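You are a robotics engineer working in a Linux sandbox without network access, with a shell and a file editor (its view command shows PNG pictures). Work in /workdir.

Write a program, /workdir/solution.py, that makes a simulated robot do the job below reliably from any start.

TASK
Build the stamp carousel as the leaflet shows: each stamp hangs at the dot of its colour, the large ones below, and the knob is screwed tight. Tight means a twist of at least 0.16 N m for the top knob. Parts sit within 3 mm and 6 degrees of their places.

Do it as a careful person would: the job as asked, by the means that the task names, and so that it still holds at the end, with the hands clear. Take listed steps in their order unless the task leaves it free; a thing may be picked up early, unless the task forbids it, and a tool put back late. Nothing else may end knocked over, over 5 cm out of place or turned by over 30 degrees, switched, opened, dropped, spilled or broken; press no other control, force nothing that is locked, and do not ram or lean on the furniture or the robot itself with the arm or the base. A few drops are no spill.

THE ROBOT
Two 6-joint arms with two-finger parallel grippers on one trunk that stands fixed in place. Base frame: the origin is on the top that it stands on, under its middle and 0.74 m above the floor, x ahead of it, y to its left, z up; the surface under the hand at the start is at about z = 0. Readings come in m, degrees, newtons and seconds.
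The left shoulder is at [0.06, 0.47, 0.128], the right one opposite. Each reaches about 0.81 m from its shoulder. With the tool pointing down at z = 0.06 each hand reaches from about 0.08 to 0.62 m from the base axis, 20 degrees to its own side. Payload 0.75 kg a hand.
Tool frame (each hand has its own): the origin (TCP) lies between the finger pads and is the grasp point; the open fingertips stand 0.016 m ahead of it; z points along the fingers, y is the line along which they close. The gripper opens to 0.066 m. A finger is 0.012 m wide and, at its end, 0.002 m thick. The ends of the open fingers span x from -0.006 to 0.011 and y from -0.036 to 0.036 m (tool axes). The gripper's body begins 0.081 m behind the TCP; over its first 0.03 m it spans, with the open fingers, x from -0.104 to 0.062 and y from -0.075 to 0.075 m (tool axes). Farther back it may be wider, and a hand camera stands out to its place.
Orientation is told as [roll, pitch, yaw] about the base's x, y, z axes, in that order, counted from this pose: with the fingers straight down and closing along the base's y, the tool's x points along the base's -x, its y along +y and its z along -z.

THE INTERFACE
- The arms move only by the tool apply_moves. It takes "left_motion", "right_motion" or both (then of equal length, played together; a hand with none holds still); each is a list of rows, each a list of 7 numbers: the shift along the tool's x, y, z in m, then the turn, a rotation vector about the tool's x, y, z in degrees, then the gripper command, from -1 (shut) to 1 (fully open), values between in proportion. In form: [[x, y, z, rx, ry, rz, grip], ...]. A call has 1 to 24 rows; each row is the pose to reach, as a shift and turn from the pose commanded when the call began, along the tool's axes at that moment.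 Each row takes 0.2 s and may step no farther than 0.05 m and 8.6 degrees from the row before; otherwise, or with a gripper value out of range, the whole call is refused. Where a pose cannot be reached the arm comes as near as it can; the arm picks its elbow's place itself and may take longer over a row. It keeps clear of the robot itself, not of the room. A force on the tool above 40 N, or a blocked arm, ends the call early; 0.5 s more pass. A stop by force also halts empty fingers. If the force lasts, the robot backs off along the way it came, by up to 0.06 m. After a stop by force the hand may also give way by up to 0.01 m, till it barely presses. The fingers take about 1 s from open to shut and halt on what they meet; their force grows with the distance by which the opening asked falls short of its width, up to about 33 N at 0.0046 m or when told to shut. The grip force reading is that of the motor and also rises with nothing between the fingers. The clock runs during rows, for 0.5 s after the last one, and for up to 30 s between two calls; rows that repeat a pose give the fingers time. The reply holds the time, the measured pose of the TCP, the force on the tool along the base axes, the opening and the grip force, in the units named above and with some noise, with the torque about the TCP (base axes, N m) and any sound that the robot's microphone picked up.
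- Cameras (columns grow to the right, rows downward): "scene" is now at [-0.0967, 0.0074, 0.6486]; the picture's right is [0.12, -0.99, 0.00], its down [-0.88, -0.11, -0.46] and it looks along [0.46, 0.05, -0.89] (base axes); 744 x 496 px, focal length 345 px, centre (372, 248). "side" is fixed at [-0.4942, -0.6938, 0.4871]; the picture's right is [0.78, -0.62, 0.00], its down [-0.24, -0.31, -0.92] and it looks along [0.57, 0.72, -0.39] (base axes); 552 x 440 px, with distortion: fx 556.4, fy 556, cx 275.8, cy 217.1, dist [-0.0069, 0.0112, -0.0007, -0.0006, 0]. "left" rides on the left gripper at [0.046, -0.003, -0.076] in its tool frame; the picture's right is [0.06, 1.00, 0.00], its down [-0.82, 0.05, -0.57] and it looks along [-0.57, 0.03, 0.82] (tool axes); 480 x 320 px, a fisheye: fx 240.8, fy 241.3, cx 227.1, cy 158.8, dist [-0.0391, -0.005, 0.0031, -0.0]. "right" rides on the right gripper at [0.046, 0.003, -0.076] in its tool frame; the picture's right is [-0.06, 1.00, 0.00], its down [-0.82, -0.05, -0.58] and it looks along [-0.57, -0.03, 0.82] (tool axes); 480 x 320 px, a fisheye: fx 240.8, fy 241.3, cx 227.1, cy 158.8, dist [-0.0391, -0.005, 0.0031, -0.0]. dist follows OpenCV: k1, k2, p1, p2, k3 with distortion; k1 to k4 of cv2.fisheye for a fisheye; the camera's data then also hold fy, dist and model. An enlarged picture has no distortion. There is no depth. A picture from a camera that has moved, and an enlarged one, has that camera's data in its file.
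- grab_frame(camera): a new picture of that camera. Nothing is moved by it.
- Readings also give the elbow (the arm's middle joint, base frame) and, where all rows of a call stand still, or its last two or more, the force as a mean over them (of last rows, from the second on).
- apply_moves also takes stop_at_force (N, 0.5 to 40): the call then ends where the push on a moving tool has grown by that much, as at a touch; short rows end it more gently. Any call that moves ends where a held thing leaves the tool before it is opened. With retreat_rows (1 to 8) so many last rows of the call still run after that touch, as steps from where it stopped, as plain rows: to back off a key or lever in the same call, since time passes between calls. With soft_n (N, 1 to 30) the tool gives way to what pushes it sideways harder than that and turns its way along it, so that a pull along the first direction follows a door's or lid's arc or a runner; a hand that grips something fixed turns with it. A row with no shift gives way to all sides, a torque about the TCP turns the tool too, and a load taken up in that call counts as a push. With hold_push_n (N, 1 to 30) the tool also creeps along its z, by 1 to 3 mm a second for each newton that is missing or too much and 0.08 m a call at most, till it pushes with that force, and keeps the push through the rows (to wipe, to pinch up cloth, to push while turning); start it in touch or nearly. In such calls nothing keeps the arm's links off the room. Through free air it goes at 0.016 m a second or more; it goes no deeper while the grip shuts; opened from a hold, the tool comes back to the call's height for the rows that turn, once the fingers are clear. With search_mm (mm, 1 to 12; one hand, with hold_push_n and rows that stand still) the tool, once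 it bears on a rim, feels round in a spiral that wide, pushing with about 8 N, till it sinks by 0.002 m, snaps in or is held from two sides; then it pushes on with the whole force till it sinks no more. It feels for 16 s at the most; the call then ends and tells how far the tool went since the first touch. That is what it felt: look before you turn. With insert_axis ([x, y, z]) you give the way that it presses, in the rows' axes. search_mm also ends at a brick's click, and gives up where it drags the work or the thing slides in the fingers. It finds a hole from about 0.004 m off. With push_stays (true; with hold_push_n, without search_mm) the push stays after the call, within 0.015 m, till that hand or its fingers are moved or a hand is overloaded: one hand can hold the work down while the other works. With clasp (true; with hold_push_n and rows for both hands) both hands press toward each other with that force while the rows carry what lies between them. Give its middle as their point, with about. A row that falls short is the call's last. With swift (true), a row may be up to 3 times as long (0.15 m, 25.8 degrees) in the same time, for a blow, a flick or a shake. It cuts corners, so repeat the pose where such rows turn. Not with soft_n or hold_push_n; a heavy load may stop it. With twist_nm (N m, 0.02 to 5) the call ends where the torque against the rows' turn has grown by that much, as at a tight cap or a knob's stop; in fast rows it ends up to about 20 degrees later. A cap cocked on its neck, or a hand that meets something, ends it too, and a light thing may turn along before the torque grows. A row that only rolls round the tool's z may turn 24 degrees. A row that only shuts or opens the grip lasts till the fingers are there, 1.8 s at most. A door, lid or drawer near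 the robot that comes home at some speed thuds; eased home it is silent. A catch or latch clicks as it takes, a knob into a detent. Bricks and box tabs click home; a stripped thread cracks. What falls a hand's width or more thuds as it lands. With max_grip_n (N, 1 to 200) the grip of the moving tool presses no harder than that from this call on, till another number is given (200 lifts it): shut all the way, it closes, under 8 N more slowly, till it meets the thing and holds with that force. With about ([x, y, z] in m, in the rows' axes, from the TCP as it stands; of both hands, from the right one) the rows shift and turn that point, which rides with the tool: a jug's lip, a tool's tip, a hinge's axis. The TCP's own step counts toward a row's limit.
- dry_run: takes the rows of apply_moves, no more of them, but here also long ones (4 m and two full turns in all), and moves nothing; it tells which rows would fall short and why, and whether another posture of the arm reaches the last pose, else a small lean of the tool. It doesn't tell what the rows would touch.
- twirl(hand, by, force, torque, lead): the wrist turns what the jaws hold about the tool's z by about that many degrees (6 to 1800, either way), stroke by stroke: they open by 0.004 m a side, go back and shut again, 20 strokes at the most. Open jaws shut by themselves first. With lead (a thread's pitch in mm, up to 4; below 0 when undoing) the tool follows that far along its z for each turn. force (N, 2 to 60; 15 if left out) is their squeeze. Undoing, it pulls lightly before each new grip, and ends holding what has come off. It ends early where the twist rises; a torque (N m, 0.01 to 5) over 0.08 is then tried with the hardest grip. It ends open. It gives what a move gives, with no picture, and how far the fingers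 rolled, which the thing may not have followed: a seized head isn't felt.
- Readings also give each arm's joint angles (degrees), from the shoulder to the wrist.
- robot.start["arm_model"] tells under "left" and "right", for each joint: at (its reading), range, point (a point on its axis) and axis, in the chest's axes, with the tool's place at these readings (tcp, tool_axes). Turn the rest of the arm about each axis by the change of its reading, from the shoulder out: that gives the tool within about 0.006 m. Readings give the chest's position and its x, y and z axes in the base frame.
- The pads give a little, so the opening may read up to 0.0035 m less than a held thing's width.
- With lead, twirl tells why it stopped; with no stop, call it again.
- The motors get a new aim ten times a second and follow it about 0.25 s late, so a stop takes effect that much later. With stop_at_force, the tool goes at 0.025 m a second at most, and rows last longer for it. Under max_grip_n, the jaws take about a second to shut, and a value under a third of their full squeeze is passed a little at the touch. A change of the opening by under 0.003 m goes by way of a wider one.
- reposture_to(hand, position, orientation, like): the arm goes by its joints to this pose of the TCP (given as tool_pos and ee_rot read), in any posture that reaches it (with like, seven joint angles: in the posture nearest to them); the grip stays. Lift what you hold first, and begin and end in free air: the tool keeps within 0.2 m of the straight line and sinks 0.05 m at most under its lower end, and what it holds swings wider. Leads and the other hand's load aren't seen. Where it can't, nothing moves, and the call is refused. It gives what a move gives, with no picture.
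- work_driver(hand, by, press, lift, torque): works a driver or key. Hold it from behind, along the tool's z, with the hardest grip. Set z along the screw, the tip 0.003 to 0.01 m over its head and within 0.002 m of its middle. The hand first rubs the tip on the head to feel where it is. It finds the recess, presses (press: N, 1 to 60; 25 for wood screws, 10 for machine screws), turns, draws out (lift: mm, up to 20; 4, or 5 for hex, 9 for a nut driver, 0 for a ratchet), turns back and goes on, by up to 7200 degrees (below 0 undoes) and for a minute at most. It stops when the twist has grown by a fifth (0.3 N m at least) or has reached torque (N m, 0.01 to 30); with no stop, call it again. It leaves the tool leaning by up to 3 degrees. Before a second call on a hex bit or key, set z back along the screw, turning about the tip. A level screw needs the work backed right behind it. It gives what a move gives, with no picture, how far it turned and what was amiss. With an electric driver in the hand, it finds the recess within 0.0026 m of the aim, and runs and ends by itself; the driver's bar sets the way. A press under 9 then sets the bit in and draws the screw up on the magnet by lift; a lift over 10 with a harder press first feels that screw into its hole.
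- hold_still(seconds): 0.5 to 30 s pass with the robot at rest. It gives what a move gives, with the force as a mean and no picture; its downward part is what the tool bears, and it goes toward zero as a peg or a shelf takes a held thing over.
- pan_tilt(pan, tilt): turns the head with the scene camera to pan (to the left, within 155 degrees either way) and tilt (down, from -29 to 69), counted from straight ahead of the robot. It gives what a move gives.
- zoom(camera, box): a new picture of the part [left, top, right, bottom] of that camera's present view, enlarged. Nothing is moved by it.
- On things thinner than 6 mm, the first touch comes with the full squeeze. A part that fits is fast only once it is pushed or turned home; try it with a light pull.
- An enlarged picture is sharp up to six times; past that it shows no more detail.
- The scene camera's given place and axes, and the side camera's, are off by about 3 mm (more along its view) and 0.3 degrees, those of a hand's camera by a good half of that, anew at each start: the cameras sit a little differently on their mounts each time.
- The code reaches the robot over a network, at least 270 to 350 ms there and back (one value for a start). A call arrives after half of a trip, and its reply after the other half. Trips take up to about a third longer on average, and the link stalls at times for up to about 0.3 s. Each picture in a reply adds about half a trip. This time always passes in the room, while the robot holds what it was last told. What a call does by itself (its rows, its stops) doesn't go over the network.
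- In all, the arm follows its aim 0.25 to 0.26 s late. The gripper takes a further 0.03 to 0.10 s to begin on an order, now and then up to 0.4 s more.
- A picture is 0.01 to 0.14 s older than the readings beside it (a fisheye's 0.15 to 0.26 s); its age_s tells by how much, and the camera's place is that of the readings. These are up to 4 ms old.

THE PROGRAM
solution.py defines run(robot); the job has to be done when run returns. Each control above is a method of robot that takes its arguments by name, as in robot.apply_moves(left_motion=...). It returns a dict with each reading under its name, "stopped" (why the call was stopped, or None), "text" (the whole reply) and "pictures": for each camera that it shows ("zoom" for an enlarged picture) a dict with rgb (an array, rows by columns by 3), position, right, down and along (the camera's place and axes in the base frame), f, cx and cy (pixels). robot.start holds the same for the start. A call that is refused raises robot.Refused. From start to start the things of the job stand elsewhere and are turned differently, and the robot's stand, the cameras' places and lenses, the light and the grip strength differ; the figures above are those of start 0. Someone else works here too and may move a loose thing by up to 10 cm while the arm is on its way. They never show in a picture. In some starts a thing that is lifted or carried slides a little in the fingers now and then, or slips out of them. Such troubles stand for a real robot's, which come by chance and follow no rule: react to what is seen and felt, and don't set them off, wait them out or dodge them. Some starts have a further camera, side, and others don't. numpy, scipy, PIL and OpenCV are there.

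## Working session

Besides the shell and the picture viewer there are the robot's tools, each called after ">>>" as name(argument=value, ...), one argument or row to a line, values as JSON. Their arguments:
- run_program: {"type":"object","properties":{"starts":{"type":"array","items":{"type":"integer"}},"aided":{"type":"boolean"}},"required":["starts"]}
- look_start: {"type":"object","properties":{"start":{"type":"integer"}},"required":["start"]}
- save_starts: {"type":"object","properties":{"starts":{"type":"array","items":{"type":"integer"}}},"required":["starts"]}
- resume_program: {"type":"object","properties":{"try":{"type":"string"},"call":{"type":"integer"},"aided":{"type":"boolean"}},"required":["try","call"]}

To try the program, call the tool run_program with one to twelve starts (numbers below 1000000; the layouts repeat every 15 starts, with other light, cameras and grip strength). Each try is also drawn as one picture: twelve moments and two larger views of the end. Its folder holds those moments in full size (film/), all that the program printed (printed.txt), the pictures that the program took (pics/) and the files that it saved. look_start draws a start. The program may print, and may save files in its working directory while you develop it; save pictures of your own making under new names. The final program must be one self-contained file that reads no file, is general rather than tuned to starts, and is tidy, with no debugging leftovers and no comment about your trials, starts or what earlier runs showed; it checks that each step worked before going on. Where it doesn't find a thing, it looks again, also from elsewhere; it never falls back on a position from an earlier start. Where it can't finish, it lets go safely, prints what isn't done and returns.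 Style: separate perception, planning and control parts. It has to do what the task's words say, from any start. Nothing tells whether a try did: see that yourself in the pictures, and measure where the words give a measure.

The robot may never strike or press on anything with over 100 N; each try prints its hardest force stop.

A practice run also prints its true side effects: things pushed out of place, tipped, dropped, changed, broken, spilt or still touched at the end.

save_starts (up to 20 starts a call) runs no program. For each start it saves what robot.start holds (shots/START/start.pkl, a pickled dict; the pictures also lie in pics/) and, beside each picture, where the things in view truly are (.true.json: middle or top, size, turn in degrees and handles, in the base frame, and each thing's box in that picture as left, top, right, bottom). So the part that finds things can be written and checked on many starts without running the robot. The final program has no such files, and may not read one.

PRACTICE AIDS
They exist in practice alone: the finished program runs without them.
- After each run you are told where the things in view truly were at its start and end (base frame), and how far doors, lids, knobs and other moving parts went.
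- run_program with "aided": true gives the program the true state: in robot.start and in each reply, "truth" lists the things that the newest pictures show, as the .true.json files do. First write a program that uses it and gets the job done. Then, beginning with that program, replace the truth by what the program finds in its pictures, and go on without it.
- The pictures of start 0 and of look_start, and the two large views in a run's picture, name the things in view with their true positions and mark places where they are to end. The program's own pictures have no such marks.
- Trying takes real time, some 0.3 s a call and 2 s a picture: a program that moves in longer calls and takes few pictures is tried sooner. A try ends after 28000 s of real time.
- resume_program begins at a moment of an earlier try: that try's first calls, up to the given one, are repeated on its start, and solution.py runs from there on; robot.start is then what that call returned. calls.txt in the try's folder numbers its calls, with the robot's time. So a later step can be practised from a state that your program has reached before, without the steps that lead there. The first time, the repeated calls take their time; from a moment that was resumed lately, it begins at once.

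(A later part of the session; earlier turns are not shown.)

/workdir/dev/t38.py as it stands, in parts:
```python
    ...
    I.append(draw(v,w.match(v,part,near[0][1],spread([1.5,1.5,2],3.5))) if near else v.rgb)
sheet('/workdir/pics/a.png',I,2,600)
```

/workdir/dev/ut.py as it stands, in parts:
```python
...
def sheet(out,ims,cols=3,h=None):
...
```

>>> run_program(
  starts=[85,86,87,88,89,90,91,92,93,94,95,96],
)

```text
start 85: the program ran to its end; ended at 893 s after 557 calls; force stops 0; side effects: none; picture: runs/046_start85/film.png
truly, at the start (base frame, m): carousel foot middle [0.155, -0.007, 0.09], turned -70.0 degrees; short sleeve middle [0.201, 0.135, 0.032], turned -88.0 degrees; large wheel middle [0.142, 0.26, 0.018], turned -63.0 degrees; large stamp middle [0.153, -0.221, 0.035], turned -88.0 degrees; large stamp middle [0.025, -0.284, 0.035], turned -88.0 degrees; large stamp middle [0.092, -0.34, 0.035], turned -88.0 degrees; large stamp middle [0.215, -0.16, 0.035], turned -88.0 degrees; large stamp middle [0.085, -0.165, 0.035], turned -88.0 degrees; large stamp middle [0.22, -0.276, 0.035], turned -88.0 degrees; large stamp middle [0.023, -0.225, 0.035], turned -88.0 degrees; large stamp middle [0.155, -0.279, 0.035], turned -88.0 degrees; long sleeve middle [0.139, 0.132, 0.037], turned -88.0 degrees; small wheel middle [0.026, 0.163, 0.018], turned -63.0 degrees; small stamp middle [0.027, -0.342, 0.035], turned -88.0 degrees; small stamp middle [0.088, -0.223, 0.035], turned -88.0 degrees; small stamp middle [0.021, -0.167, 0.035], turned -88.0 degrees
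truly, at the end (base frame, m): carousel foot middle [0.155, -0.007, 0.09], turned -71.0 degrees; short sleeve middle [0.156, -0.007, 0.046], turned -98.0 degrees; large wheel middle [0.156, -0.007, 0.08], turned -128.0 degrees; large stamp middle [0.104, 0.035, 0.069], turned 141.0 degrees; large stamp middle [0.089, -0.014, 0.069], turned 153.0 degrees; large stamp middle [0.114, -0.059, 0.069], turned 24.0 degrees; large stamp middle [0.163, -0.073, 0.069], turned -78.0 degrees; large stamp middle [0.207, -0.049, 0.069], turned -52.0 degrees; large stamp middle [0.222, 0.0, 0.069], turned 26.0 degrees; large stamp middle [0.198, 0.045, 0.069], turned 23.0 degrees; large stamp middle [0.149, 0.059, 0.069], turned 104.0 degrees; long sleeve middle [0.155, -0.008, 0.119], turned -99.0 degrees; small wheel middle [0.156, -0.008, 0.158], turned -130.0 degrees; small stamp middle [0.126, 0.016, 0.147], turned 122.0 degrees; small stamp middle [0.124, -0.028, 0.147], turned -92.0 degrees; small stamp middle [0.165, -0.044, 0.147], turned -115.0 degrees
The carousel is built, its knob tight.

start 86: the program ran to its end; ended at 957 s after 605 calls; force stops 0; side effects: none; picture: runs/046_start86/film.png
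truly, at the start (base frame, m): carousel foot middle [0.143, -0.016, 0.09], turned -87.0 degrees; short sleeve middle [0.216, 0.16, 0.032], turned -83.0 degrees; large wheel middle [0.144, 0.277, 0.018], turned -58.0 degrees; large stamp middle [0.137, -0.218, 0.035], turned -95.0 degrees; large stamp middle [0.003, -0.266, 0.035], turned -95.0 degrees; large stamp middle [0.063, -0.329, 0.035], turned -95.0 degrees; large stamp middle [0.207, -0.164, 0.035], turned -95.0 degrees; large stamp middle [0.077, -0.154, 0.035], turned -95.0 degrees; large stamp middle [0.197, -0.281, 0.035], turned -95.0 degrees; large stamp middle [0.008, -0.207, 0.035], turned -95.0 degrees; large stamp middle [0.133, -0.276, 0.035], turned -95.0 degrees; long sleeve middle [0.155, 0.15, 0.037], turned -83.0 degrees; small wheel middle [0.039, 0.169, 0.018], turned -58.0 degrees; small stamp middle [-0.002, -0.324, 0.035], turned -95.0 degrees; small stamp middle [0.072, -0.212, 0.035], turned -95.0 degrees; small stamp middle [0.012, -0.149, 0.035], turned -95.0 degrees
truly, at the end (base frame, m): carousel foot middle [0.144, -0.017, 0.09], turned -89.0 degrees; short sleeve middle [0.144, -0.017, 0.046], turned -100.0 degrees; large wheel middle [0.144, -0.017, 0.08], turned -127.0 degrees; large stamp middle [0.091, 0.024, 0.069], turned 131.0 degrees; large stamp middle [0.077, -0.025, 0.069], turned 142.0 degrees; large stamp middle [0.104, -0.07, 0.069], turned 5.0 degrees; large stamp middle [0.153, -0.083, 0.069], turned -87.0 degrees; large stamp middle [0.196, -0.056, 0.069], turned -64.0 degrees; large stamp middle [0.209, -0.007, 0.069], turned 16.0 degrees; large stamp middle [0.183, 0.037, 0.069], turned 10.0 degrees; large stamp middle [0.134, 0.049, 0.069], turned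 90.0 degrees; long sleeve middle [0.144, -0.017, 0.119], turned -107.0 degrees; small wheel middle [0.143, -0.017, 0.158], turned 95.0 degrees; small stamp middle [0.18, -0.015, 0.147], turned 10.0 degrees; small stamp middle [0.152, 0.019, 0.147], turned 116.0 degrees; small stamp middle [0.112, 0.002, 0.147], turned 179.0 degrees
The carousel is built, its knob tight.

start 87: the program ran to its end; ended at 910 s after 558 calls; force stops 0; side effects: none; picture: runs/046_start87/film.png
truly, at the start (base frame, m): carousel foot middle [0.147, -0.023, 0.09], turned -107.0 degrees; short sleeve middle [0.191, 0.164, 0.032], turned -95.0 degrees; large wheel middle [0.145, 0.294, 0.018], turned -70.0 degrees; large stamp middle [0.137, -0.217, 0.035], turned -85.0 degrees; large stamp middle [0.013, -0.287, 0.035], turned -85.0 degrees; large stamp middle [0.083, -0.339, 0.035], turned -85.0 degrees; large stamp middle [0.196, -0.152, 0.035], turned -85.0 degrees; large stamp middle [0.067, -0.165, 0.035], turned -85.0 degrees; large stamp middle [0.207, -0.269, 0.035], turned -85.0 degrees; large stamp middle [0.007, -0.229, 0.035], turned -85.0 degrees; large stamp middle [0.142, -0.275, 0.035], turned -85.0 degrees; long sleeve middle [0.129, 0.167, 0.037], turned -95.0 degrees; small wheel middle [0.02, 0.21, 0.018], turned -70.0 degrees; small stamp middle [0.018, -0.346, 0.035], turned -85.0 degrees; small stamp middle [0.072, -0.223, 0.035], turned -85.0 degrees; small stamp middle [0.002, -0.171, 0.035], turned -85.0 degrees
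truly, at the end (base frame, m): carousel foot middle [0.147, -0.023, 0.09], turned -107.0 degrees; short sleeve middle [0.147, -0.022, 0.046], turned -97.0 degrees; large wheel middle [0.148, -0.022, 0.08], turned -124.0 degrees; large stamp middle [0.092, 0.014, 0.069], turned 142.0 degrees; large stamp middle [0.082, -0.035, 0.069], turned 156.0 degrees; large stamp middle [0.111, -0.078, 0.069], turned 7.0 degrees; large stamp middle [0.16, -0.087, 0.069], turned -76.0 degrees; large stamp middle [0.203, -0.059, 0.069], turned -52.0 degrees; large stamp middle [0.213, -0.01, 0.069], turned 29.0 degrees; large stamp middle [0.185, 0.033, 0.069], turned 24.0 degrees; large stamp middle [0.135, 0.043, 0.069], turned 105.0 degrees; long sleeve middle [0.148, -0.023, 0.119], turned -101.0 degrees; small wheel middle [0.148, -0.023, 0.158], turned 167.0 degrees; small stamp middle [0.157, 0.015, 0.147], turned 52.0 degrees; small stamp middle [0.115, -0.003, 0.147], turned 116.0 degrees; small stamp middle [0.12, -0.047, 0.147], turned -104.0 degrees
The carousel is built, its knob tight.

start 88: the program ran to its end; ended at 888 s after 575 calls; force stops 0; side effects: none; picture: runs/046_start88/film.png
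truly, at the start (base frame, m): carousel foot middle [0.143, 0.009, 0.09], turned -61.0 degrees; short sleeve middle [0.195, 0.165, 0.032], turned -92.0 degrees; large wheel middle [0.143, 0.293, 0.018], turned -67.0 degrees; large stamp middle [0.145, -0.223, 0.035], turned -88.0 degrees; large stamp middle [0.017, -0.286, 0.035], turned -88.0 degrees; large stamp middle [0.083, -0.342, 0.035], turned -88.0 degrees; large stamp middle [0.208, -0.163, 0.035], turned -88.0 degrees; large stamp middle [0.078, -0.167, 0.035], turned -88.0 degrees; large stamp middle [0.211, -0.28, 0.035], turned -88.0 degrees; large stamp middle [0.015, -0.227, 0.035], turned -88.0 degrees; large stamp middle [0.146, -0.282, 0.035], turned -88.0 degrees; long sleeve middle [0.133, 0.165, 0.037], turned -92.0 degrees; small wheel middle [0.023, 0.202, 0.018], turned -67.0 degrees; small stamp middle [0.018, -0.344, 0.035], turned -88.0 degrees; small stamp middle [0.08, -0.225, 0.035], turned -88.0 degrees; small stamp middle [0.013, -0.169, 0.035], turned -88.0 degrees
truly, at the end (base frame, m): carousel foot middle [0.142, 0.01, 0.09], turned -63.0 degrees; short sleeve middle [0.142, 0.01, 0.046], turned -97.0 degrees; large wheel middle [0.142, 0.01, 0.08], turned -128.0 degrees; large stamp middle [0.09, 0.051, 0.069], turned 134.0 degrees; large stamp middle [0.076, 0.002, 0.069], turned 147.0 degrees; large stamp middle [0.101, -0.042, 0.069], turned 17.0 degrees; large stamp middle [0.15, -0.056, 0.069], turned -81.0 degrees; large stamp middle [0.194, -0.031, 0.069], turned -59.0 degrees; large stamp middle [0.208, 0.018, 0.069], turned 19.0 degrees; large stamp middle [0.183, 0.062, 0.069], turned 15.0 degrees; large stamp middle [0.134, 0.076, 0.069], turned 97.0 degrees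; long sleeve middle [0.142, 0.01, 0.119], turned -102.0 degrees; small wheel middle [0.142, 0.01, 0.158], turned 161.0 degrees; small stamp middle [0.154, 0.045, 0.147], turned 39.0 degrees; small stamp middle [0.111, 0.034, 0.147], turned 107.0 degrees; small stamp middle [0.111, -0.011, 0.147], turned -110.0 degrees
The carousel is built, its knob tight.

start 89: the program ran to its end; ended at 933 s after 583 calls; force stops 0; side effects: none; picture: runs/046_start89/film.png
truly, at the start (base frame, m): carousel foot middle [0.165, 0.016, 0.09], turned -88.0 degrees; short sleeve middle [0.186, 0.156, 0.032], turned -97.0 degrees; large wheel middle [0.145, 0.287, 0.018], turned -72.0 degrees; large stamp middle [0.143, -0.223, 0.035], turned -88.0 degrees; large stamp middle [0.014, -0.286, 0.035], turned -88.0 degrees; large stamp middle [0.081, -0.342, 0.035], turned -88.0 degrees; large stamp middle [0.206, -0.163, 0.035], turned -88.0 degrees; large stamp middle [0.076, -0.167, 0.035], turned -88.0 degrees; large stamp middle [0.209, -0.28, 0.035], turned -88.0 degrees; large stamp middle [0.013, -0.227, 0.035], turned -88.0 degrees; large stamp middle [0.144, -0.282, 0.035], turned -88.0 degrees; long sleeve middle [0.124, 0.161, 0.037], turned -97.0 degrees; small wheel middle [0.017, 0.208, 0.018], turned -72.0 degrees; small stamp middle [0.016, -0.344, 0.035], turned -88.0 degrees; small stamp middle [0.078, -0.225, 0.035], turned -88.0 degrees; small stamp middle [0.011, -0.169, 0.035], turned -88.0 degrees
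truly, at the end (base frame, m): carousel foot middle [0.164, 0.016, 0.09], turned -88.0 degrees; short sleeve middle [0.164, 0.017, 0.046], turned -94.0 degrees; large wheel middle [0.164, 0.017, 0.08], turned -127.0 degrees; large stamp middle [0.111, 0.057, 0.069], turned 138.0 degrees; large stamp middle [0.097, 0.008, 0.069], turned 151.0 degrees; large stamp middle [0.124, -0.036, 0.069], turned 17.0 degrees; large stamp middle [0.173, -0.049, 0.069], turned -81.0 degrees; large stamp middle [0.217, -0.023, 0.069], turned -58.0 degrees; large stamp middle [0.23, 0.026, 0.069], turned 24.0 degrees; large stamp middle [0.204, 0.07, 0.069], turned 17.0 degrees; large stamp middle [0.156, 0.083, 0.069], turned 101.0 degrees; long sleeve middle [0.164, 0.016, 0.119], turned -103.0 degrees; small wheel middle [0.164, 0.016, 0.158], turned 32.0 degrees; small stamp middle [0.184, -0.015, 0.147], turned -92.0 degrees; small stamp middle [0.201, 0.026, 0.147], turned 60.0 degrees; small stamp middle [0.167, 0.053, 0.147], turned 117.0 degrees
The carousel is built, its knob tight.

start 90: the program ran to its end; ended at 952 s after 610 calls; force stops 0; side effects: none; picture: runs/046_start90/film.png
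truly, at the start (base frame, m): carousel foot middle [0.144, -0.024, 0.09], turned -67.0 degrees; short sleeve middle [0.198, 0.158, 0.032], turned -89.0 degrees; large wheel middle [0.141, 0.283, 0.018], turned -64.0 degrees; large stamp middle [0.138, -0.228, 0.035], turned -88.0 degrees; large stamp middle [0.01, -0.291, 0.035], turned -88.0 degrees; large stamp middle [0.077, -0.347, 0.035], turned -88.0 degrees; large stamp middle [0.201, -0.168, 0.035], turned -88.0 degrees; large stamp middle [0.071, -0.172, 0.035], turned -88.0 degrees; large stamp middle [0.205, -0.285, 0.035], turned -88.0 degrees; large stamp middle [0.008, -0.232, 0.035], turned -88.0 degrees; large stamp middle [0.14, -0.287, 0.035], turned -88.0 degrees; long sleeve middle [0.137, 0.155, 0.037], turned -89.0 degrees; small wheel middle [0.024, 0.187, 0.018], turned -64.0 degrees; small stamp middle [0.012, -0.349, 0.035], turned -88.0 degrees; small stamp middle [0.073, -0.23, 0.035], turned -88.0 degrees; small stamp middle [0.006, -0.174, 0.035], turned -88.0 degrees
truly, at the end (base frame, m): carousel foot middle [0.144, -0.024, 0.09], turned -68.0 degrees; short sleeve middle [0.145, -0.024, 0.046], turned -95.0 degrees; large wheel middle [0.144, -0.024, 0.08], turned -131.0 degrees; large stamp middle [0.094, 0.02, 0.069], turned 137.0 degrees; large stamp middle [0.077, -0.028, 0.069], turned 146.0 degrees; large stamp middle [0.101, -0.074, 0.069], turned 4.0 degrees; large stamp middle [0.149, -0.09, 0.069], turned -80.0 degrees; large stamp middle [0.195, -0.068, 0.069], turned -59.0 degrees; large stamp middle [0.21, -0.019, 0.069], turned 18.0 degrees; large stamp middle [0.188, 0.026, 0.069], turned 13.0 degrees; large stamp middle [0.14, 0.043, 0.069], turned 95.0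 degrees; long sleeve middle [0.144, -0.024, 0.119], turned -102.0 degrees; small wheel middle [0.145, -0.025, 0.158], turned 161.0 degrees; small stamp middle [0.157, 0.01, 0.147], turned 40.0 degrees; small stamp middle [0.115, -0.002, 0.147], turned 108.0 degrees; small stamp middle [0.114, -0.046, 0.147], turned -106.0 degrees
Setback: the small wheel slipped out of the left hand
The carousel is built, its knob tight.

start 91: the program ran to its end; ended at 912 s after 549 calls; force stops 0; side effects: none; picture: runs/046_start91/film.png
truly, at the start (base frame, m): carousel foot middle [0.138, -0.006, 0.09], turned -77.0 degrees; short sleeve middle [0.201, 0.15, 0.032], turned -83.0 degrees; large wheel middle [0.131, 0.268, 0.018], turned -58.0 degrees; large stamp middle [0.137, -0.222, 0.035], turned -91.0 degrees; large stamp middle [0.006, -0.279, 0.035], turned -91.0 degrees; large stamp middle [0.071, -0.338, 0.035], turned -91.0 degrees; large stamp middle [0.202, -0.164, 0.035], turned -91.0 degrees; large stamp middle [0.072, -0.163, 0.035], turned -91.0 degrees; large stamp middle [0.201, -0.281, 0.035], turned -91.0 degrees; large stamp middle [0.007, -0.221, 0.035], turned -91.0 degrees; large stamp middle [0.136, -0.281, 0.035], turned -91.0 degrees; long sleeve middle [0.14, 0.141, 0.037], turned -83.0 degrees; small wheel middle [0.025, 0.161, 0.018], turned -58.0 degrees; small stamp middle [0.006, -0.338, 0.035], turned -91.0 degrees; small stamp middle [0.072, -0.221, 0.035], turned -91.0 degrees; small stamp middle [0.007, -0.162, 0.035], turned -91.0 degrees
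truly, at the end (base frame, m): carousel foot middle [0.139, -0.006, 0.09], turned -78.0 degrees; short sleeve middle [0.139, -0.006, 0.046], turned -97.0 degrees; large wheel middle [0.139, -0.006, 0.08], turned -122.0 degrees; large stamp middle [0.083, 0.03, 0.069], turned 138.0 degrees; large stamp middle [0.072, -0.02, 0.069], turned 151.0 degrees; large stamp middle [0.103, -0.062, 0.069], turned 12.0 degrees; large stamp middle [0.153, -0.071, 0.069], turned -80.0 degrees; large stamp middle [0.195, -0.041, 0.069], turned -58.0 degrees; large stamp middle [0.203, 0.009, 0.069], turned 21.0 degrees; large stamp middle [0.174, 0.05, 0.069], turned 20.0 degrees; large stamp middle [0.124, 0.059, 0.069], turned 98.0 degrees; long sleeve middle [0.138, -0.006, 0.119], turned -93.0 degrees; small wheel middle [0.138, -0.007, 0.158], turned 99.0 degrees; small stamp middle [0.176, 0.0, 0.147], turned 29.0 degrees; small stamp middle [0.144, 0.03, 0.147], turned 124.0 degrees; small stamp middle [0.105, 0.01, 0.147], turned -180.0 degrees
The carousel is built, its knob tight.

start 92: the program ran to its end; ended at 944 s after 591 calls; force stops 0; side effects: none; picture: runs/046_start92/film.png
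truly, at the start (base frame, m): carousel foot middle [0.16, -0.04, 0.09], turned -93.0 degrees; short sleeve middle [0.188, 0.142, 0.032], turned -94.0 degrees; large wheel middle [0.141, 0.272, 0.018], turned -69.0 degrees; large stamp middle [0.143, -0.217, 0.035], turned -88.0 degrees; large stamp middle [0.015, -0.279, 0.035], turned -88.0 degrees; large stamp middle [0.081, -0.335, 0.035], turned -88.0 degrees; large stamp middle [0.206, -0.156, 0.035], turned -88.0 degrees; large stamp middle [0.076, -0.16, 0.035], turned -88.0 degrees; large stamp middle [0.21, -0.273, 0.035], turned -88.0 degrees; large stamp middle [0.013, -0.22, 0.035], turned -88.0 degrees; large stamp middle [0.145, -0.275, 0.035], turned -88.0 degrees; long sleeve middle [0.126, 0.145, 0.037], turned -94.0 degrees; small wheel middle [0.017, 0.187, 0.018], turned -69.0 degrees; small stamp middle [0.016, -0.337, 0.035], turned -88.0 degrees; small stamp middle [0.078, -0.219, 0.035], turned -88.0 degrees; small stamp middle [0.011, -0.162, 0.035], turned -88.0 degrees
truly, at the end (base frame, m): carousel foot middle [0.16, -0.04, 0.09], turned -95.0 degrees; short sleeve middle [0.16, -0.04, 0.046], turned -98.0 degrees; large wheel middle [0.16, -0.04, 0.08], turned -131.0 degrees; large stamp middle [0.11, 0.005, 0.069], turned 131.0 degrees; large stamp middle [0.093, -0.044, 0.069], turned 146.0 degrees; large stamp middle [0.117, -0.09, 0.069], turned 1.0 degrees; large stamp middle [0.165, -0.106, 0.069], turned -85.0 degrees; large stamp middle [0.21, -0.083, 0.069], turned -63.0 degrees; large stamp middle [0.226, -0.035, 0.069], turned 17.0 degrees; large stamp middle [0.204, 0.011, 0.069], turned 12.0 degrees; large stamp middle [0.156, 0.027, 0.069], turned 93.0 degrees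; long sleeve middle [0.16, -0.04, 0.119], turned -101.0 degrees; small wheel middle [0.16, -0.04, 0.158], turned 160.0 degrees; small stamp middle [0.174, -0.005, 0.147], turned 38.0 degrees; small stamp middle [0.131, -0.016, 0.147], turned 107.0 degrees; small stamp middle [0.129, -0.06, 0.147], turned -110.0 degrees
Setback: the large wheel slipped out of the left hand
The carousel is built, its knob tight.

start 93: the program ran to its end; ended at 920 s after 563 calls; force stops 0; side effects: none; picture: runs/046_start93/film.png
truly, at the start (base frame, m): carousel foot middle [0.131, 0.017, 0.09], turned -82.0 degrees; short sleeve middle [0.211, 0.17, 0.032], turned -81.0 degrees; large wheel middle [0.137, 0.286, 0.018], turned -56.0 degrees; large stamp middle [0.137, -0.195, 0.035], turned -84.0 degrees; large stamp middle [0.014, -0.266, 0.035], turned -84.0 degrees; large stamp middle [0.084, -0.318, 0.035], turned -84.0 degrees; large stamp middle [0.196, -0.13, 0.035], turned -84.0 degrees; large stamp middle [0.067, -0.143, 0.035], turned -84.0 degrees; large stamp middle [0.208, -0.247, 0.035], turned -84.0 degrees; large stamp middle [0.008, -0.207, 0.035], turned -84.0 degrees; large stamp middle [0.143, -0.253, 0.035], turned -84.0 degrees; long sleeve middle [0.15, 0.159, 0.037], turned -81.0 degrees; small wheel middle [0.035, 0.176, 0.018], turned -56.0 degrees; small stamp middle [0.019, -0.324, 0.035], turned -84.0 degrees; small stamp middle [0.073, -0.201, 0.035], turned -84.0 degrees; small stamp middle [0.002, -0.149, 0.035], turned -84.0 degrees
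truly, at the end (base frame, m): carousel foot middle [0.133, 0.017, 0.09], turned -84.0 degrees; short sleeve middle [0.133, 0.017, 0.046], turned -96.0 degrees; large wheel middle [0.133, 0.017, 0.08], turned 13.0 degrees; large stamp middle [0.147, -0.047, 0.069], turned -83.0 degrees; large stamp middle [0.19, -0.018, 0.069], turned -14.0 degrees; large stamp middle [0.197, 0.033, 0.069], turned 53.0 degrees; large stamp middle [0.167, 0.074, 0.069], turned 112.0 degrees; large stamp middle [0.118, 0.082, 0.069], turned 136.0 degrees; large stamp middle [0.077, 0.053, 0.069], turned -146.0 degrees; large stamp middle [0.067, 0.002, 0.069], turned -149.0 degrees; large stamp middle [0.098, -0.039, 0.069], turned -71.0 degrees; long sleeve middle [0.133, 0.017, 0.119], turned -96.0 degrees; small wheel middle [0.133, 0.016, 0.158], turned 162.0 degrees; small stamp middle [0.145, 0.052, 0.147], turned 22.0 degrees; small stamp middle [0.102, 0.039, 0.147], turned 111.0 degrees; small stamp middle [0.103, -0.006, 0.147], turned -104.0 degrees
The carousel is built, its knob tight.

start 94: the program ran to its end; ended at 853 s after 543 calls; force stops 0; side effects: none; picture: runs/046_start94/film.png
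truly, at the start (base frame, m): carousel foot middle [0.149, 0.024, 0.09], turned -95.0 degrees; short sleeve middle [0.211, 0.172, 0.032], turned -88.0 degrees; large wheel middle [0.151, 0.296, 0.018], turned -63.0 degrees; large stamp middle [0.13, -0.217, 0.035], turned -93.0 degrees; large stamp middle [-0.003, -0.268, 0.035], turned -93.0 degrees; large stamp middle [0.059, -0.33, 0.035], turned -93.0 degrees; large stamp middle [0.198, -0.162, 0.035], turned -93.0 degrees; large stamp middle [0.068, -0.155, 0.035], turned -93.0 degrees; large stamp middle [0.192, -0.278, 0.035], turned -93.0 degrees; large stamp middle [0.0, -0.21, 0.035], turned -93.0 degrees; large stamp middle [0.127, -0.275, 0.035], turned -93.0 degrees; long sleeve middle [0.149, 0.168, 0.037], turned -88.0 degrees; small wheel middle [0.036, 0.198, 0.018], turned -63.0 degrees; small stamp middle [-0.006, -0.326, 0.035], turned -93.0 degrees; small stamp middle [0.065, -0.213, 0.035], turned -93.0 degrees; small stamp middle [0.003, -0.151, 0.035], turned -93.0 degrees
truly, at the end (base frame, m): carousel foot middle [0.148, 0.024, 0.09], turned -96.0 degrees; short sleeve middle [0.149, 0.025, 0.046], turned -97.0 degrees; large wheel middle [0.149, 0.025, 0.08], turned -128.0 degrees; large stamp middle [0.097, 0.066, 0.069], turned 128.0 degrees; large stamp middle [0.082, 0.017, 0.069], turned 142.0 degrees; large stamp middle [0.107, -0.027, 0.069], turned -101.0 degrees; large stamp middle [0.156, -0.041, 0.069], turned -84.0 degrees; large stamp middle [0.201, -0.016, 0.069], turned -64.0 degrees; large stamp middle [0.214, 0.033, 0.069], turned 14.0 degrees; large stamp middle [0.19, 0.077, 0.069], turned 12.0 degrees; large stamp middle [0.141, 0.091, 0.069], turned 87.0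 degrees; long sleeve middle [0.148, 0.024, 0.119], turned -105.0 degrees; small wheel middle [0.148, 0.024, 0.158], turned 28.0 degrees; small stamp middle [0.165, -0.009, 0.147], turned -132.0 degrees; small stamp middle [0.186, 0.031, 0.147], turned 53.0 degrees; small stamp middle [0.154, 0.061, 0.147], turned 114.0 degrees
The carousel is built, its knob tight.

start 95: the program ran to its end; ended at 862 s after 560 calls; force stops 0; side effects: none; picture: runs/046_start95/film.png
truly, at the start (base frame, m): carousel foot middle [0.138, 0.009, 0.09], turned -109.0 degrees; short sleeve middle [0.202, 0.169, 0.032], turned -88.0 degrees; large wheel middle [0.141, 0.292, 0.018], turned -63.0 degrees; large stamp middle [0.154, -0.211, 0.035], turned -91.0 degrees; large stamp middle [0.023, -0.269, 0.035], turned -91.0 degrees; large stamp middle [0.088, -0.328, 0.035], turned -91.0 degrees; large stamp middle [0.22, -0.154, 0.035], turned -91.0 degrees; large stamp middle [0.09, -0.152, 0.035], turned -91.0 degrees; large stamp middle [0.218, -0.271, 0.035], turned -91.0 degrees; large stamp middle [0.024, -0.21, 0.035], turned -91.0 degrees; large stamp middle [0.153, -0.27, 0.035], turned -91.0 degrees; long sleeve middle [0.14, 0.164, 0.037], turned -88.0 degrees; small wheel middle [0.027, 0.193, 0.018], turned -63.0 degrees; small stamp middle [0.023, -0.327, 0.035], turned -91.0 degrees; small stamp middle [0.089, -0.211, 0.035], turned -91.0 degrees; small stamp middle [0.025, -0.152, 0.035], turned -91.0 degrees
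truly, at the end (base frame, m): carousel foot middle [0.139, 0.009, 0.09], turned -109.0 degrees; short sleeve middle [0.139, 0.01, 0.046], turned -90.0 degrees; large wheel middle [0.139, 0.01, 0.08], turned -127.0 degrees; large stamp middle [0.086, 0.051, 0.069], turned 137.0 degrees; large stamp middle [0.073, 0.001, 0.069], turned 154.0 degrees; large stamp middle [0.098, -0.043, 0.069], turned 20.0 degrees; large stamp middle [0.147, -0.056, 0.069], turned -78.0 degrees; large stamp middle [0.192, -0.03, 0.069], turned -53.0 degrees; large stamp middle [0.205, 0.019, 0.069], turned 22.0 degrees; large stamp middle [0.18, 0.063, 0.069], turned 20.0 degrees; large stamp middle [0.131, 0.076, 0.069], turned 100.0 degrees; long sleeve middle [0.139, 0.009, 0.119], turned -100.0 degrees; small wheel middle [0.139, 0.009, 0.158], turned 160.0 degrees; small stamp middle [0.152, 0.044, 0.147], turned 47.0 degrees; small stamp middle [0.109, 0.033, 0.147], turned 114.0 degrees; small stamp middle [0.108, -0.011, 0.147], turned -108.0 degrees
The carousel is built, its knob tight.

start 96: the program ran to its end; ended at 967 s after 604 calls; force stops 0; side effects: none; picture: runs/046_start96/film.png
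truly, at the start (base frame, m): carousel foot middle [0.145, -0.037, 0.09], turned -83.0 degrees; short sleeve middle [0.199, 0.141, 0.032], turned -92.0 degrees; large wheel middle [0.147, 0.269, 0.018], turned -67.0 degrees; large stamp middle [0.154, -0.229, 0.035], turned -92.0 degrees; large stamp middle [0.022, -0.283, 0.035], turned -92.0 degrees; large stamp middle [0.085, -0.344, 0.035], turned -92.0 degrees; large stamp middle [0.221, -0.173, 0.035], turned -92.0 degrees; large stamp middle [0.091, -0.168, 0.035], turned -92.0 degrees; large stamp middle [0.217, -0.29, 0.035], turned -92.0 degrees; large stamp middle [0.024, -0.224, 0.035], turned -92.0 degrees; large stamp middle [0.152, -0.287, 0.035], turned -92.0 degrees; long sleeve middle [0.137, 0.141, 0.037], turned -92.0 degrees; small wheel middle [0.026, 0.178, 0.018], turned -67.0 degrees; small stamp middle [0.02, -0.341, 0.035], turned -92.0 degrees; small stamp middle [0.089, -0.227, 0.035], turned -92.0 degrees; small stamp middle [0.026, -0.166, 0.035], turned -92.0 degrees
truly, at the end (base frame, m): carousel foot middle [0.227, -0.071, 0.09], turned -82.0 degrees; short sleeve middle [0.227, -0.071, 0.046], turned -97.0 degrees; large wheel middle [0.227, -0.071, 0.08], turned -139.0 degrees; large stamp middle [0.184, -0.02, 0.069], turned 144.0 degrees; large stamp middle [0.161, -0.066, 0.069], turned 157.0 degrees; large stamp middle [0.177, -0.115, 0.069], turned -9.0 degrees; large stamp middle [0.222, -0.137, 0.069], turned -121.0 degrees; large stamp middle [0.271, -0.121, 0.069], turned -65.0 degrees; large stamp middle [0.293, -0.076, 0.069], turned 13.0 degrees; large stamp middle [0.278, -0.028, 0.069], turned 7.0 degrees; large stamp middle [0.232, -0.004, 0.069], turned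 105.0 degrees; long sleeve middle [0.227, -0.071, 0.119], turned -96.0 degrees; small wheel middle [0.227, -0.071, 0.158], turned 81.0 degrees; small stamp middle [0.265, -0.077, 0.147], turned -3.0 degrees; small stamp middle [0.244, -0.038, 0.147], turned 114.0 degrees; small stamp middle [0.2, -0.044, 0.147], turned 164.0 degrees
Setback: the right hand does not see the parts
Setback: the right hand does not see the parts
The carousel is built, its knob tight.
```

View /workdir/runs/046_start96/film.png

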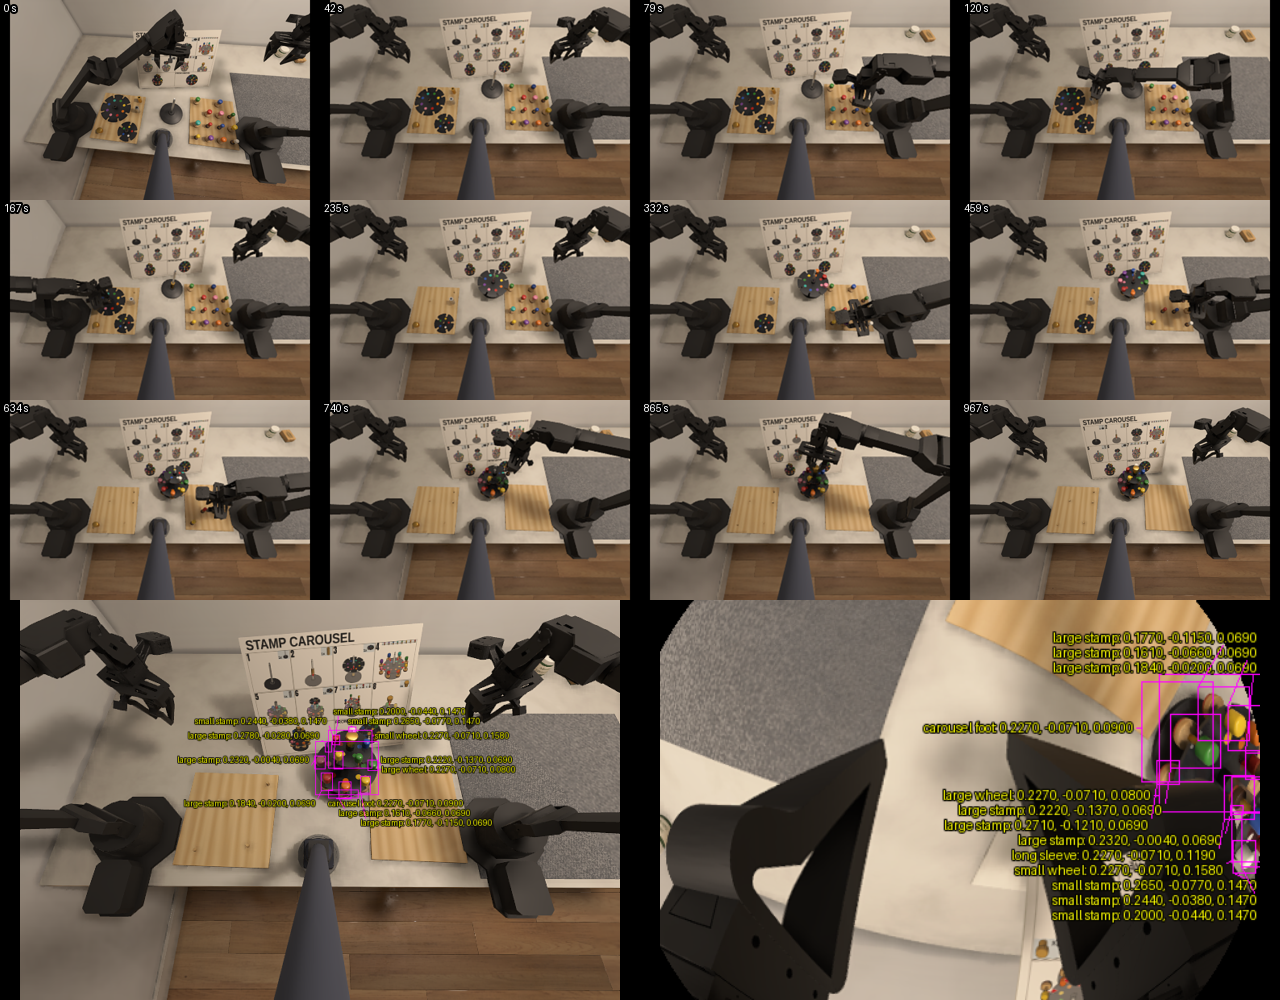

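```bash
cd /workdir && head -70 runs/046_start96/calls.txt | cut -c1-130; ls runs/046_start96/pics | head -80 | tr '\n' ' '; ls runs/046_start96/pics | wc -l; ls runs/046_start96/film
```

```text
1 1.3 s pan_tilt
2 1.6 s grab_frame
3 4.2 s zoom
4 11.8 s zoom
5 19.4 s zoom
6 26.3 s zoom
7 27.4 s dry_run
8 29.2 s apply_moves
9 30.3 s reposture_to
10 31.1 s dry_run
11 35.4 s apply_moves
12 36.4 s reposture_to
13 36.8 s grab_frame
14 37.6 s zoom
15 38.8 s dry_run
16 41.6 s apply_moves
17 42.5 s dry_run
18 45.3 s apply_moves
19 45.6 s grab_frame
20 48.2 s dry_run
21 49.5 s apply_moves
22 49.8 s grab_frame
23 52.5 s dry_run
24 55.1 s apply_moves
25 55.5 s zoom
26 56.4 s zoom
27 57.3 s zoom
28 59.7 s pan_tilt
29 60.0 s zoom
30 61.1 s dry_run
31 64.0 s apply_moves
32 64.3 s grab_frame
33 65.0 s zoom
34 66.1 s dry_run
35 69.0 s apply_moves
36 69.8 s dry_run
37 72.7 s apply_moves
38 73.0 s grab_frame
39 75.3 s dry_run
40 76.6 s apply_moves
41 76.9 s grab_frame
42 79.3 s dry_run
43 82.0 s apply_moves
44 82.3 s zoom
45 83.0 s zoom
46 85.3 s pan_tilt
47 85.6 s zoom
48 86.8 s dry_run
49 89.6 s apply_moves
50 90.0 s grab_frame
51 90.7 s zoom
52 91.8 s dry_run
53 94.7 s apply_moves
54 95.6 s dry_run
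55 98.5 s apply_moves
56 98.9 s grab_frame
57 101.3 s dry_run
58 104.2 s apply_moves
59 104.5 s zoom
60 105.2 s zoom
61 108.1 s dry_run
62 113.6 s apply_moves
63 113.9 s zoom
64 115.3 s apply_moves
65 116.9 s apply_moves
66 117.9 s apply_moves
67 119.6 s apply_moves
68 121.3 s apply_moves
69 121.7 s zoom
70 123.1 s dry_run
000_left.json 000_left.png 000_right.json 000_right.png 000_scene.json 000_scene.png 000_side.json 000_side.png 002_scene.json 002_scene.png 003_zoom.json 003_zoom.png 004_zoom.json 004_zoom.png 006_zoom.json 006_zoom.png 008_zoom.json 008_zoom.png 017_left.json 017_left.png 018_zoom.json 018_zoom.png 024_right.json 024_right.png 028_right.json 028_right.png 032_zoom.json 032_zoom.png 033_zoom.json 033_zoom.png 034_zoom.json 034_zoom.png 036_zoom.json 036_zoom.png 040_left.json 040_left.png 041_zoom.json 041_zoom.png 048_right.json 048_right.png 051_right.json 051_right.png 055_zoom.json 055_zoom.png 056_zoom.json 056_zoom.png 059_zoom.json 059_zoom.png 062_left.json 062_left.png 063_zoom.json 063_zoom.png 070_right.json 070_right.png 074_zoom.json 074_zoom.png 075_zoom.json 075_zoom.png 079_zoom.json 079_zoom.png 086_zoom.json 086_zoom.png 090_zoom.json 090_zoom.png 092_zoom.json 092_zoom.png 093_zoom.json 093_zoom.png 094_zoom.json 094_zoom.png 095_zoom.json 095_zoom.png 097_zoom.json 097_zoom.png 101_zoom.json 101_zoom.png 103_zoom.json 103_zoom.png 115_zoom.json 115_zoom.png 390
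00_0s.png
01_42s.png
02_79s.png
03_120s.png
04_167s.png
05_235s.png
06_332s.png
07_459s.png
08_634s.png
09_740s.png
10_865s.png
11_967s.png
```

```bash
cd /workdir/dev && cat ut.py | head -30; python3 - <<'E'
from lib import *
from PIL import Image
I=[]
for n in '002_scene 003_zoom 004_zoom 006_zoom 008_zoom 018_zoom 024_right 028_right 041_zoom 048_right 063_zoom 070_right'.split():
    im=np.array(Image.open(f'/workdir/runs/046_start96/pics/{n}.png').convert('RGB')); cv2.putText(im,n,(3,26),0,.9,(0,255,255),2); I.append(im)
sheet('/workdir/pics/a.png',I,4,330)
E
```

```text
import pickle, numpy as np, cv2
from PIL import Image
def sheet(out,ims,cols=3,h=None):
    if h: ims=[cv2.resize(i,(int(i.shape[1]*h/i.shape[0]),h),interpolation=cv2.INTER_AREA if h<i.shape[0] else cv2.INTER_CUBIC) for i in ims]
    rows=[ims[i:i+cols] for i in range(0,len(ims),cols)]
    W=max(sum(i.shape[1] for i in r) for r in rows); H=sum(max(i.shape[0] for i in r) for r in rows)
    o=np.zeros((H,W,3),np.uint8); y=0
    for r in rows:
        x=0
        for i in r: o[y:y+i.shape[0],x:x+i.shape[1]]=i; x+=i.shape[1]
        y+=max(i.shape[0] for i in r)
    Image.fromarray(o).save(out)
def pics(run): return [e for e in pickle.load(open(f'/workdir/runs/{run}/log.pkl','rb')) if e[0]=='pic']
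```

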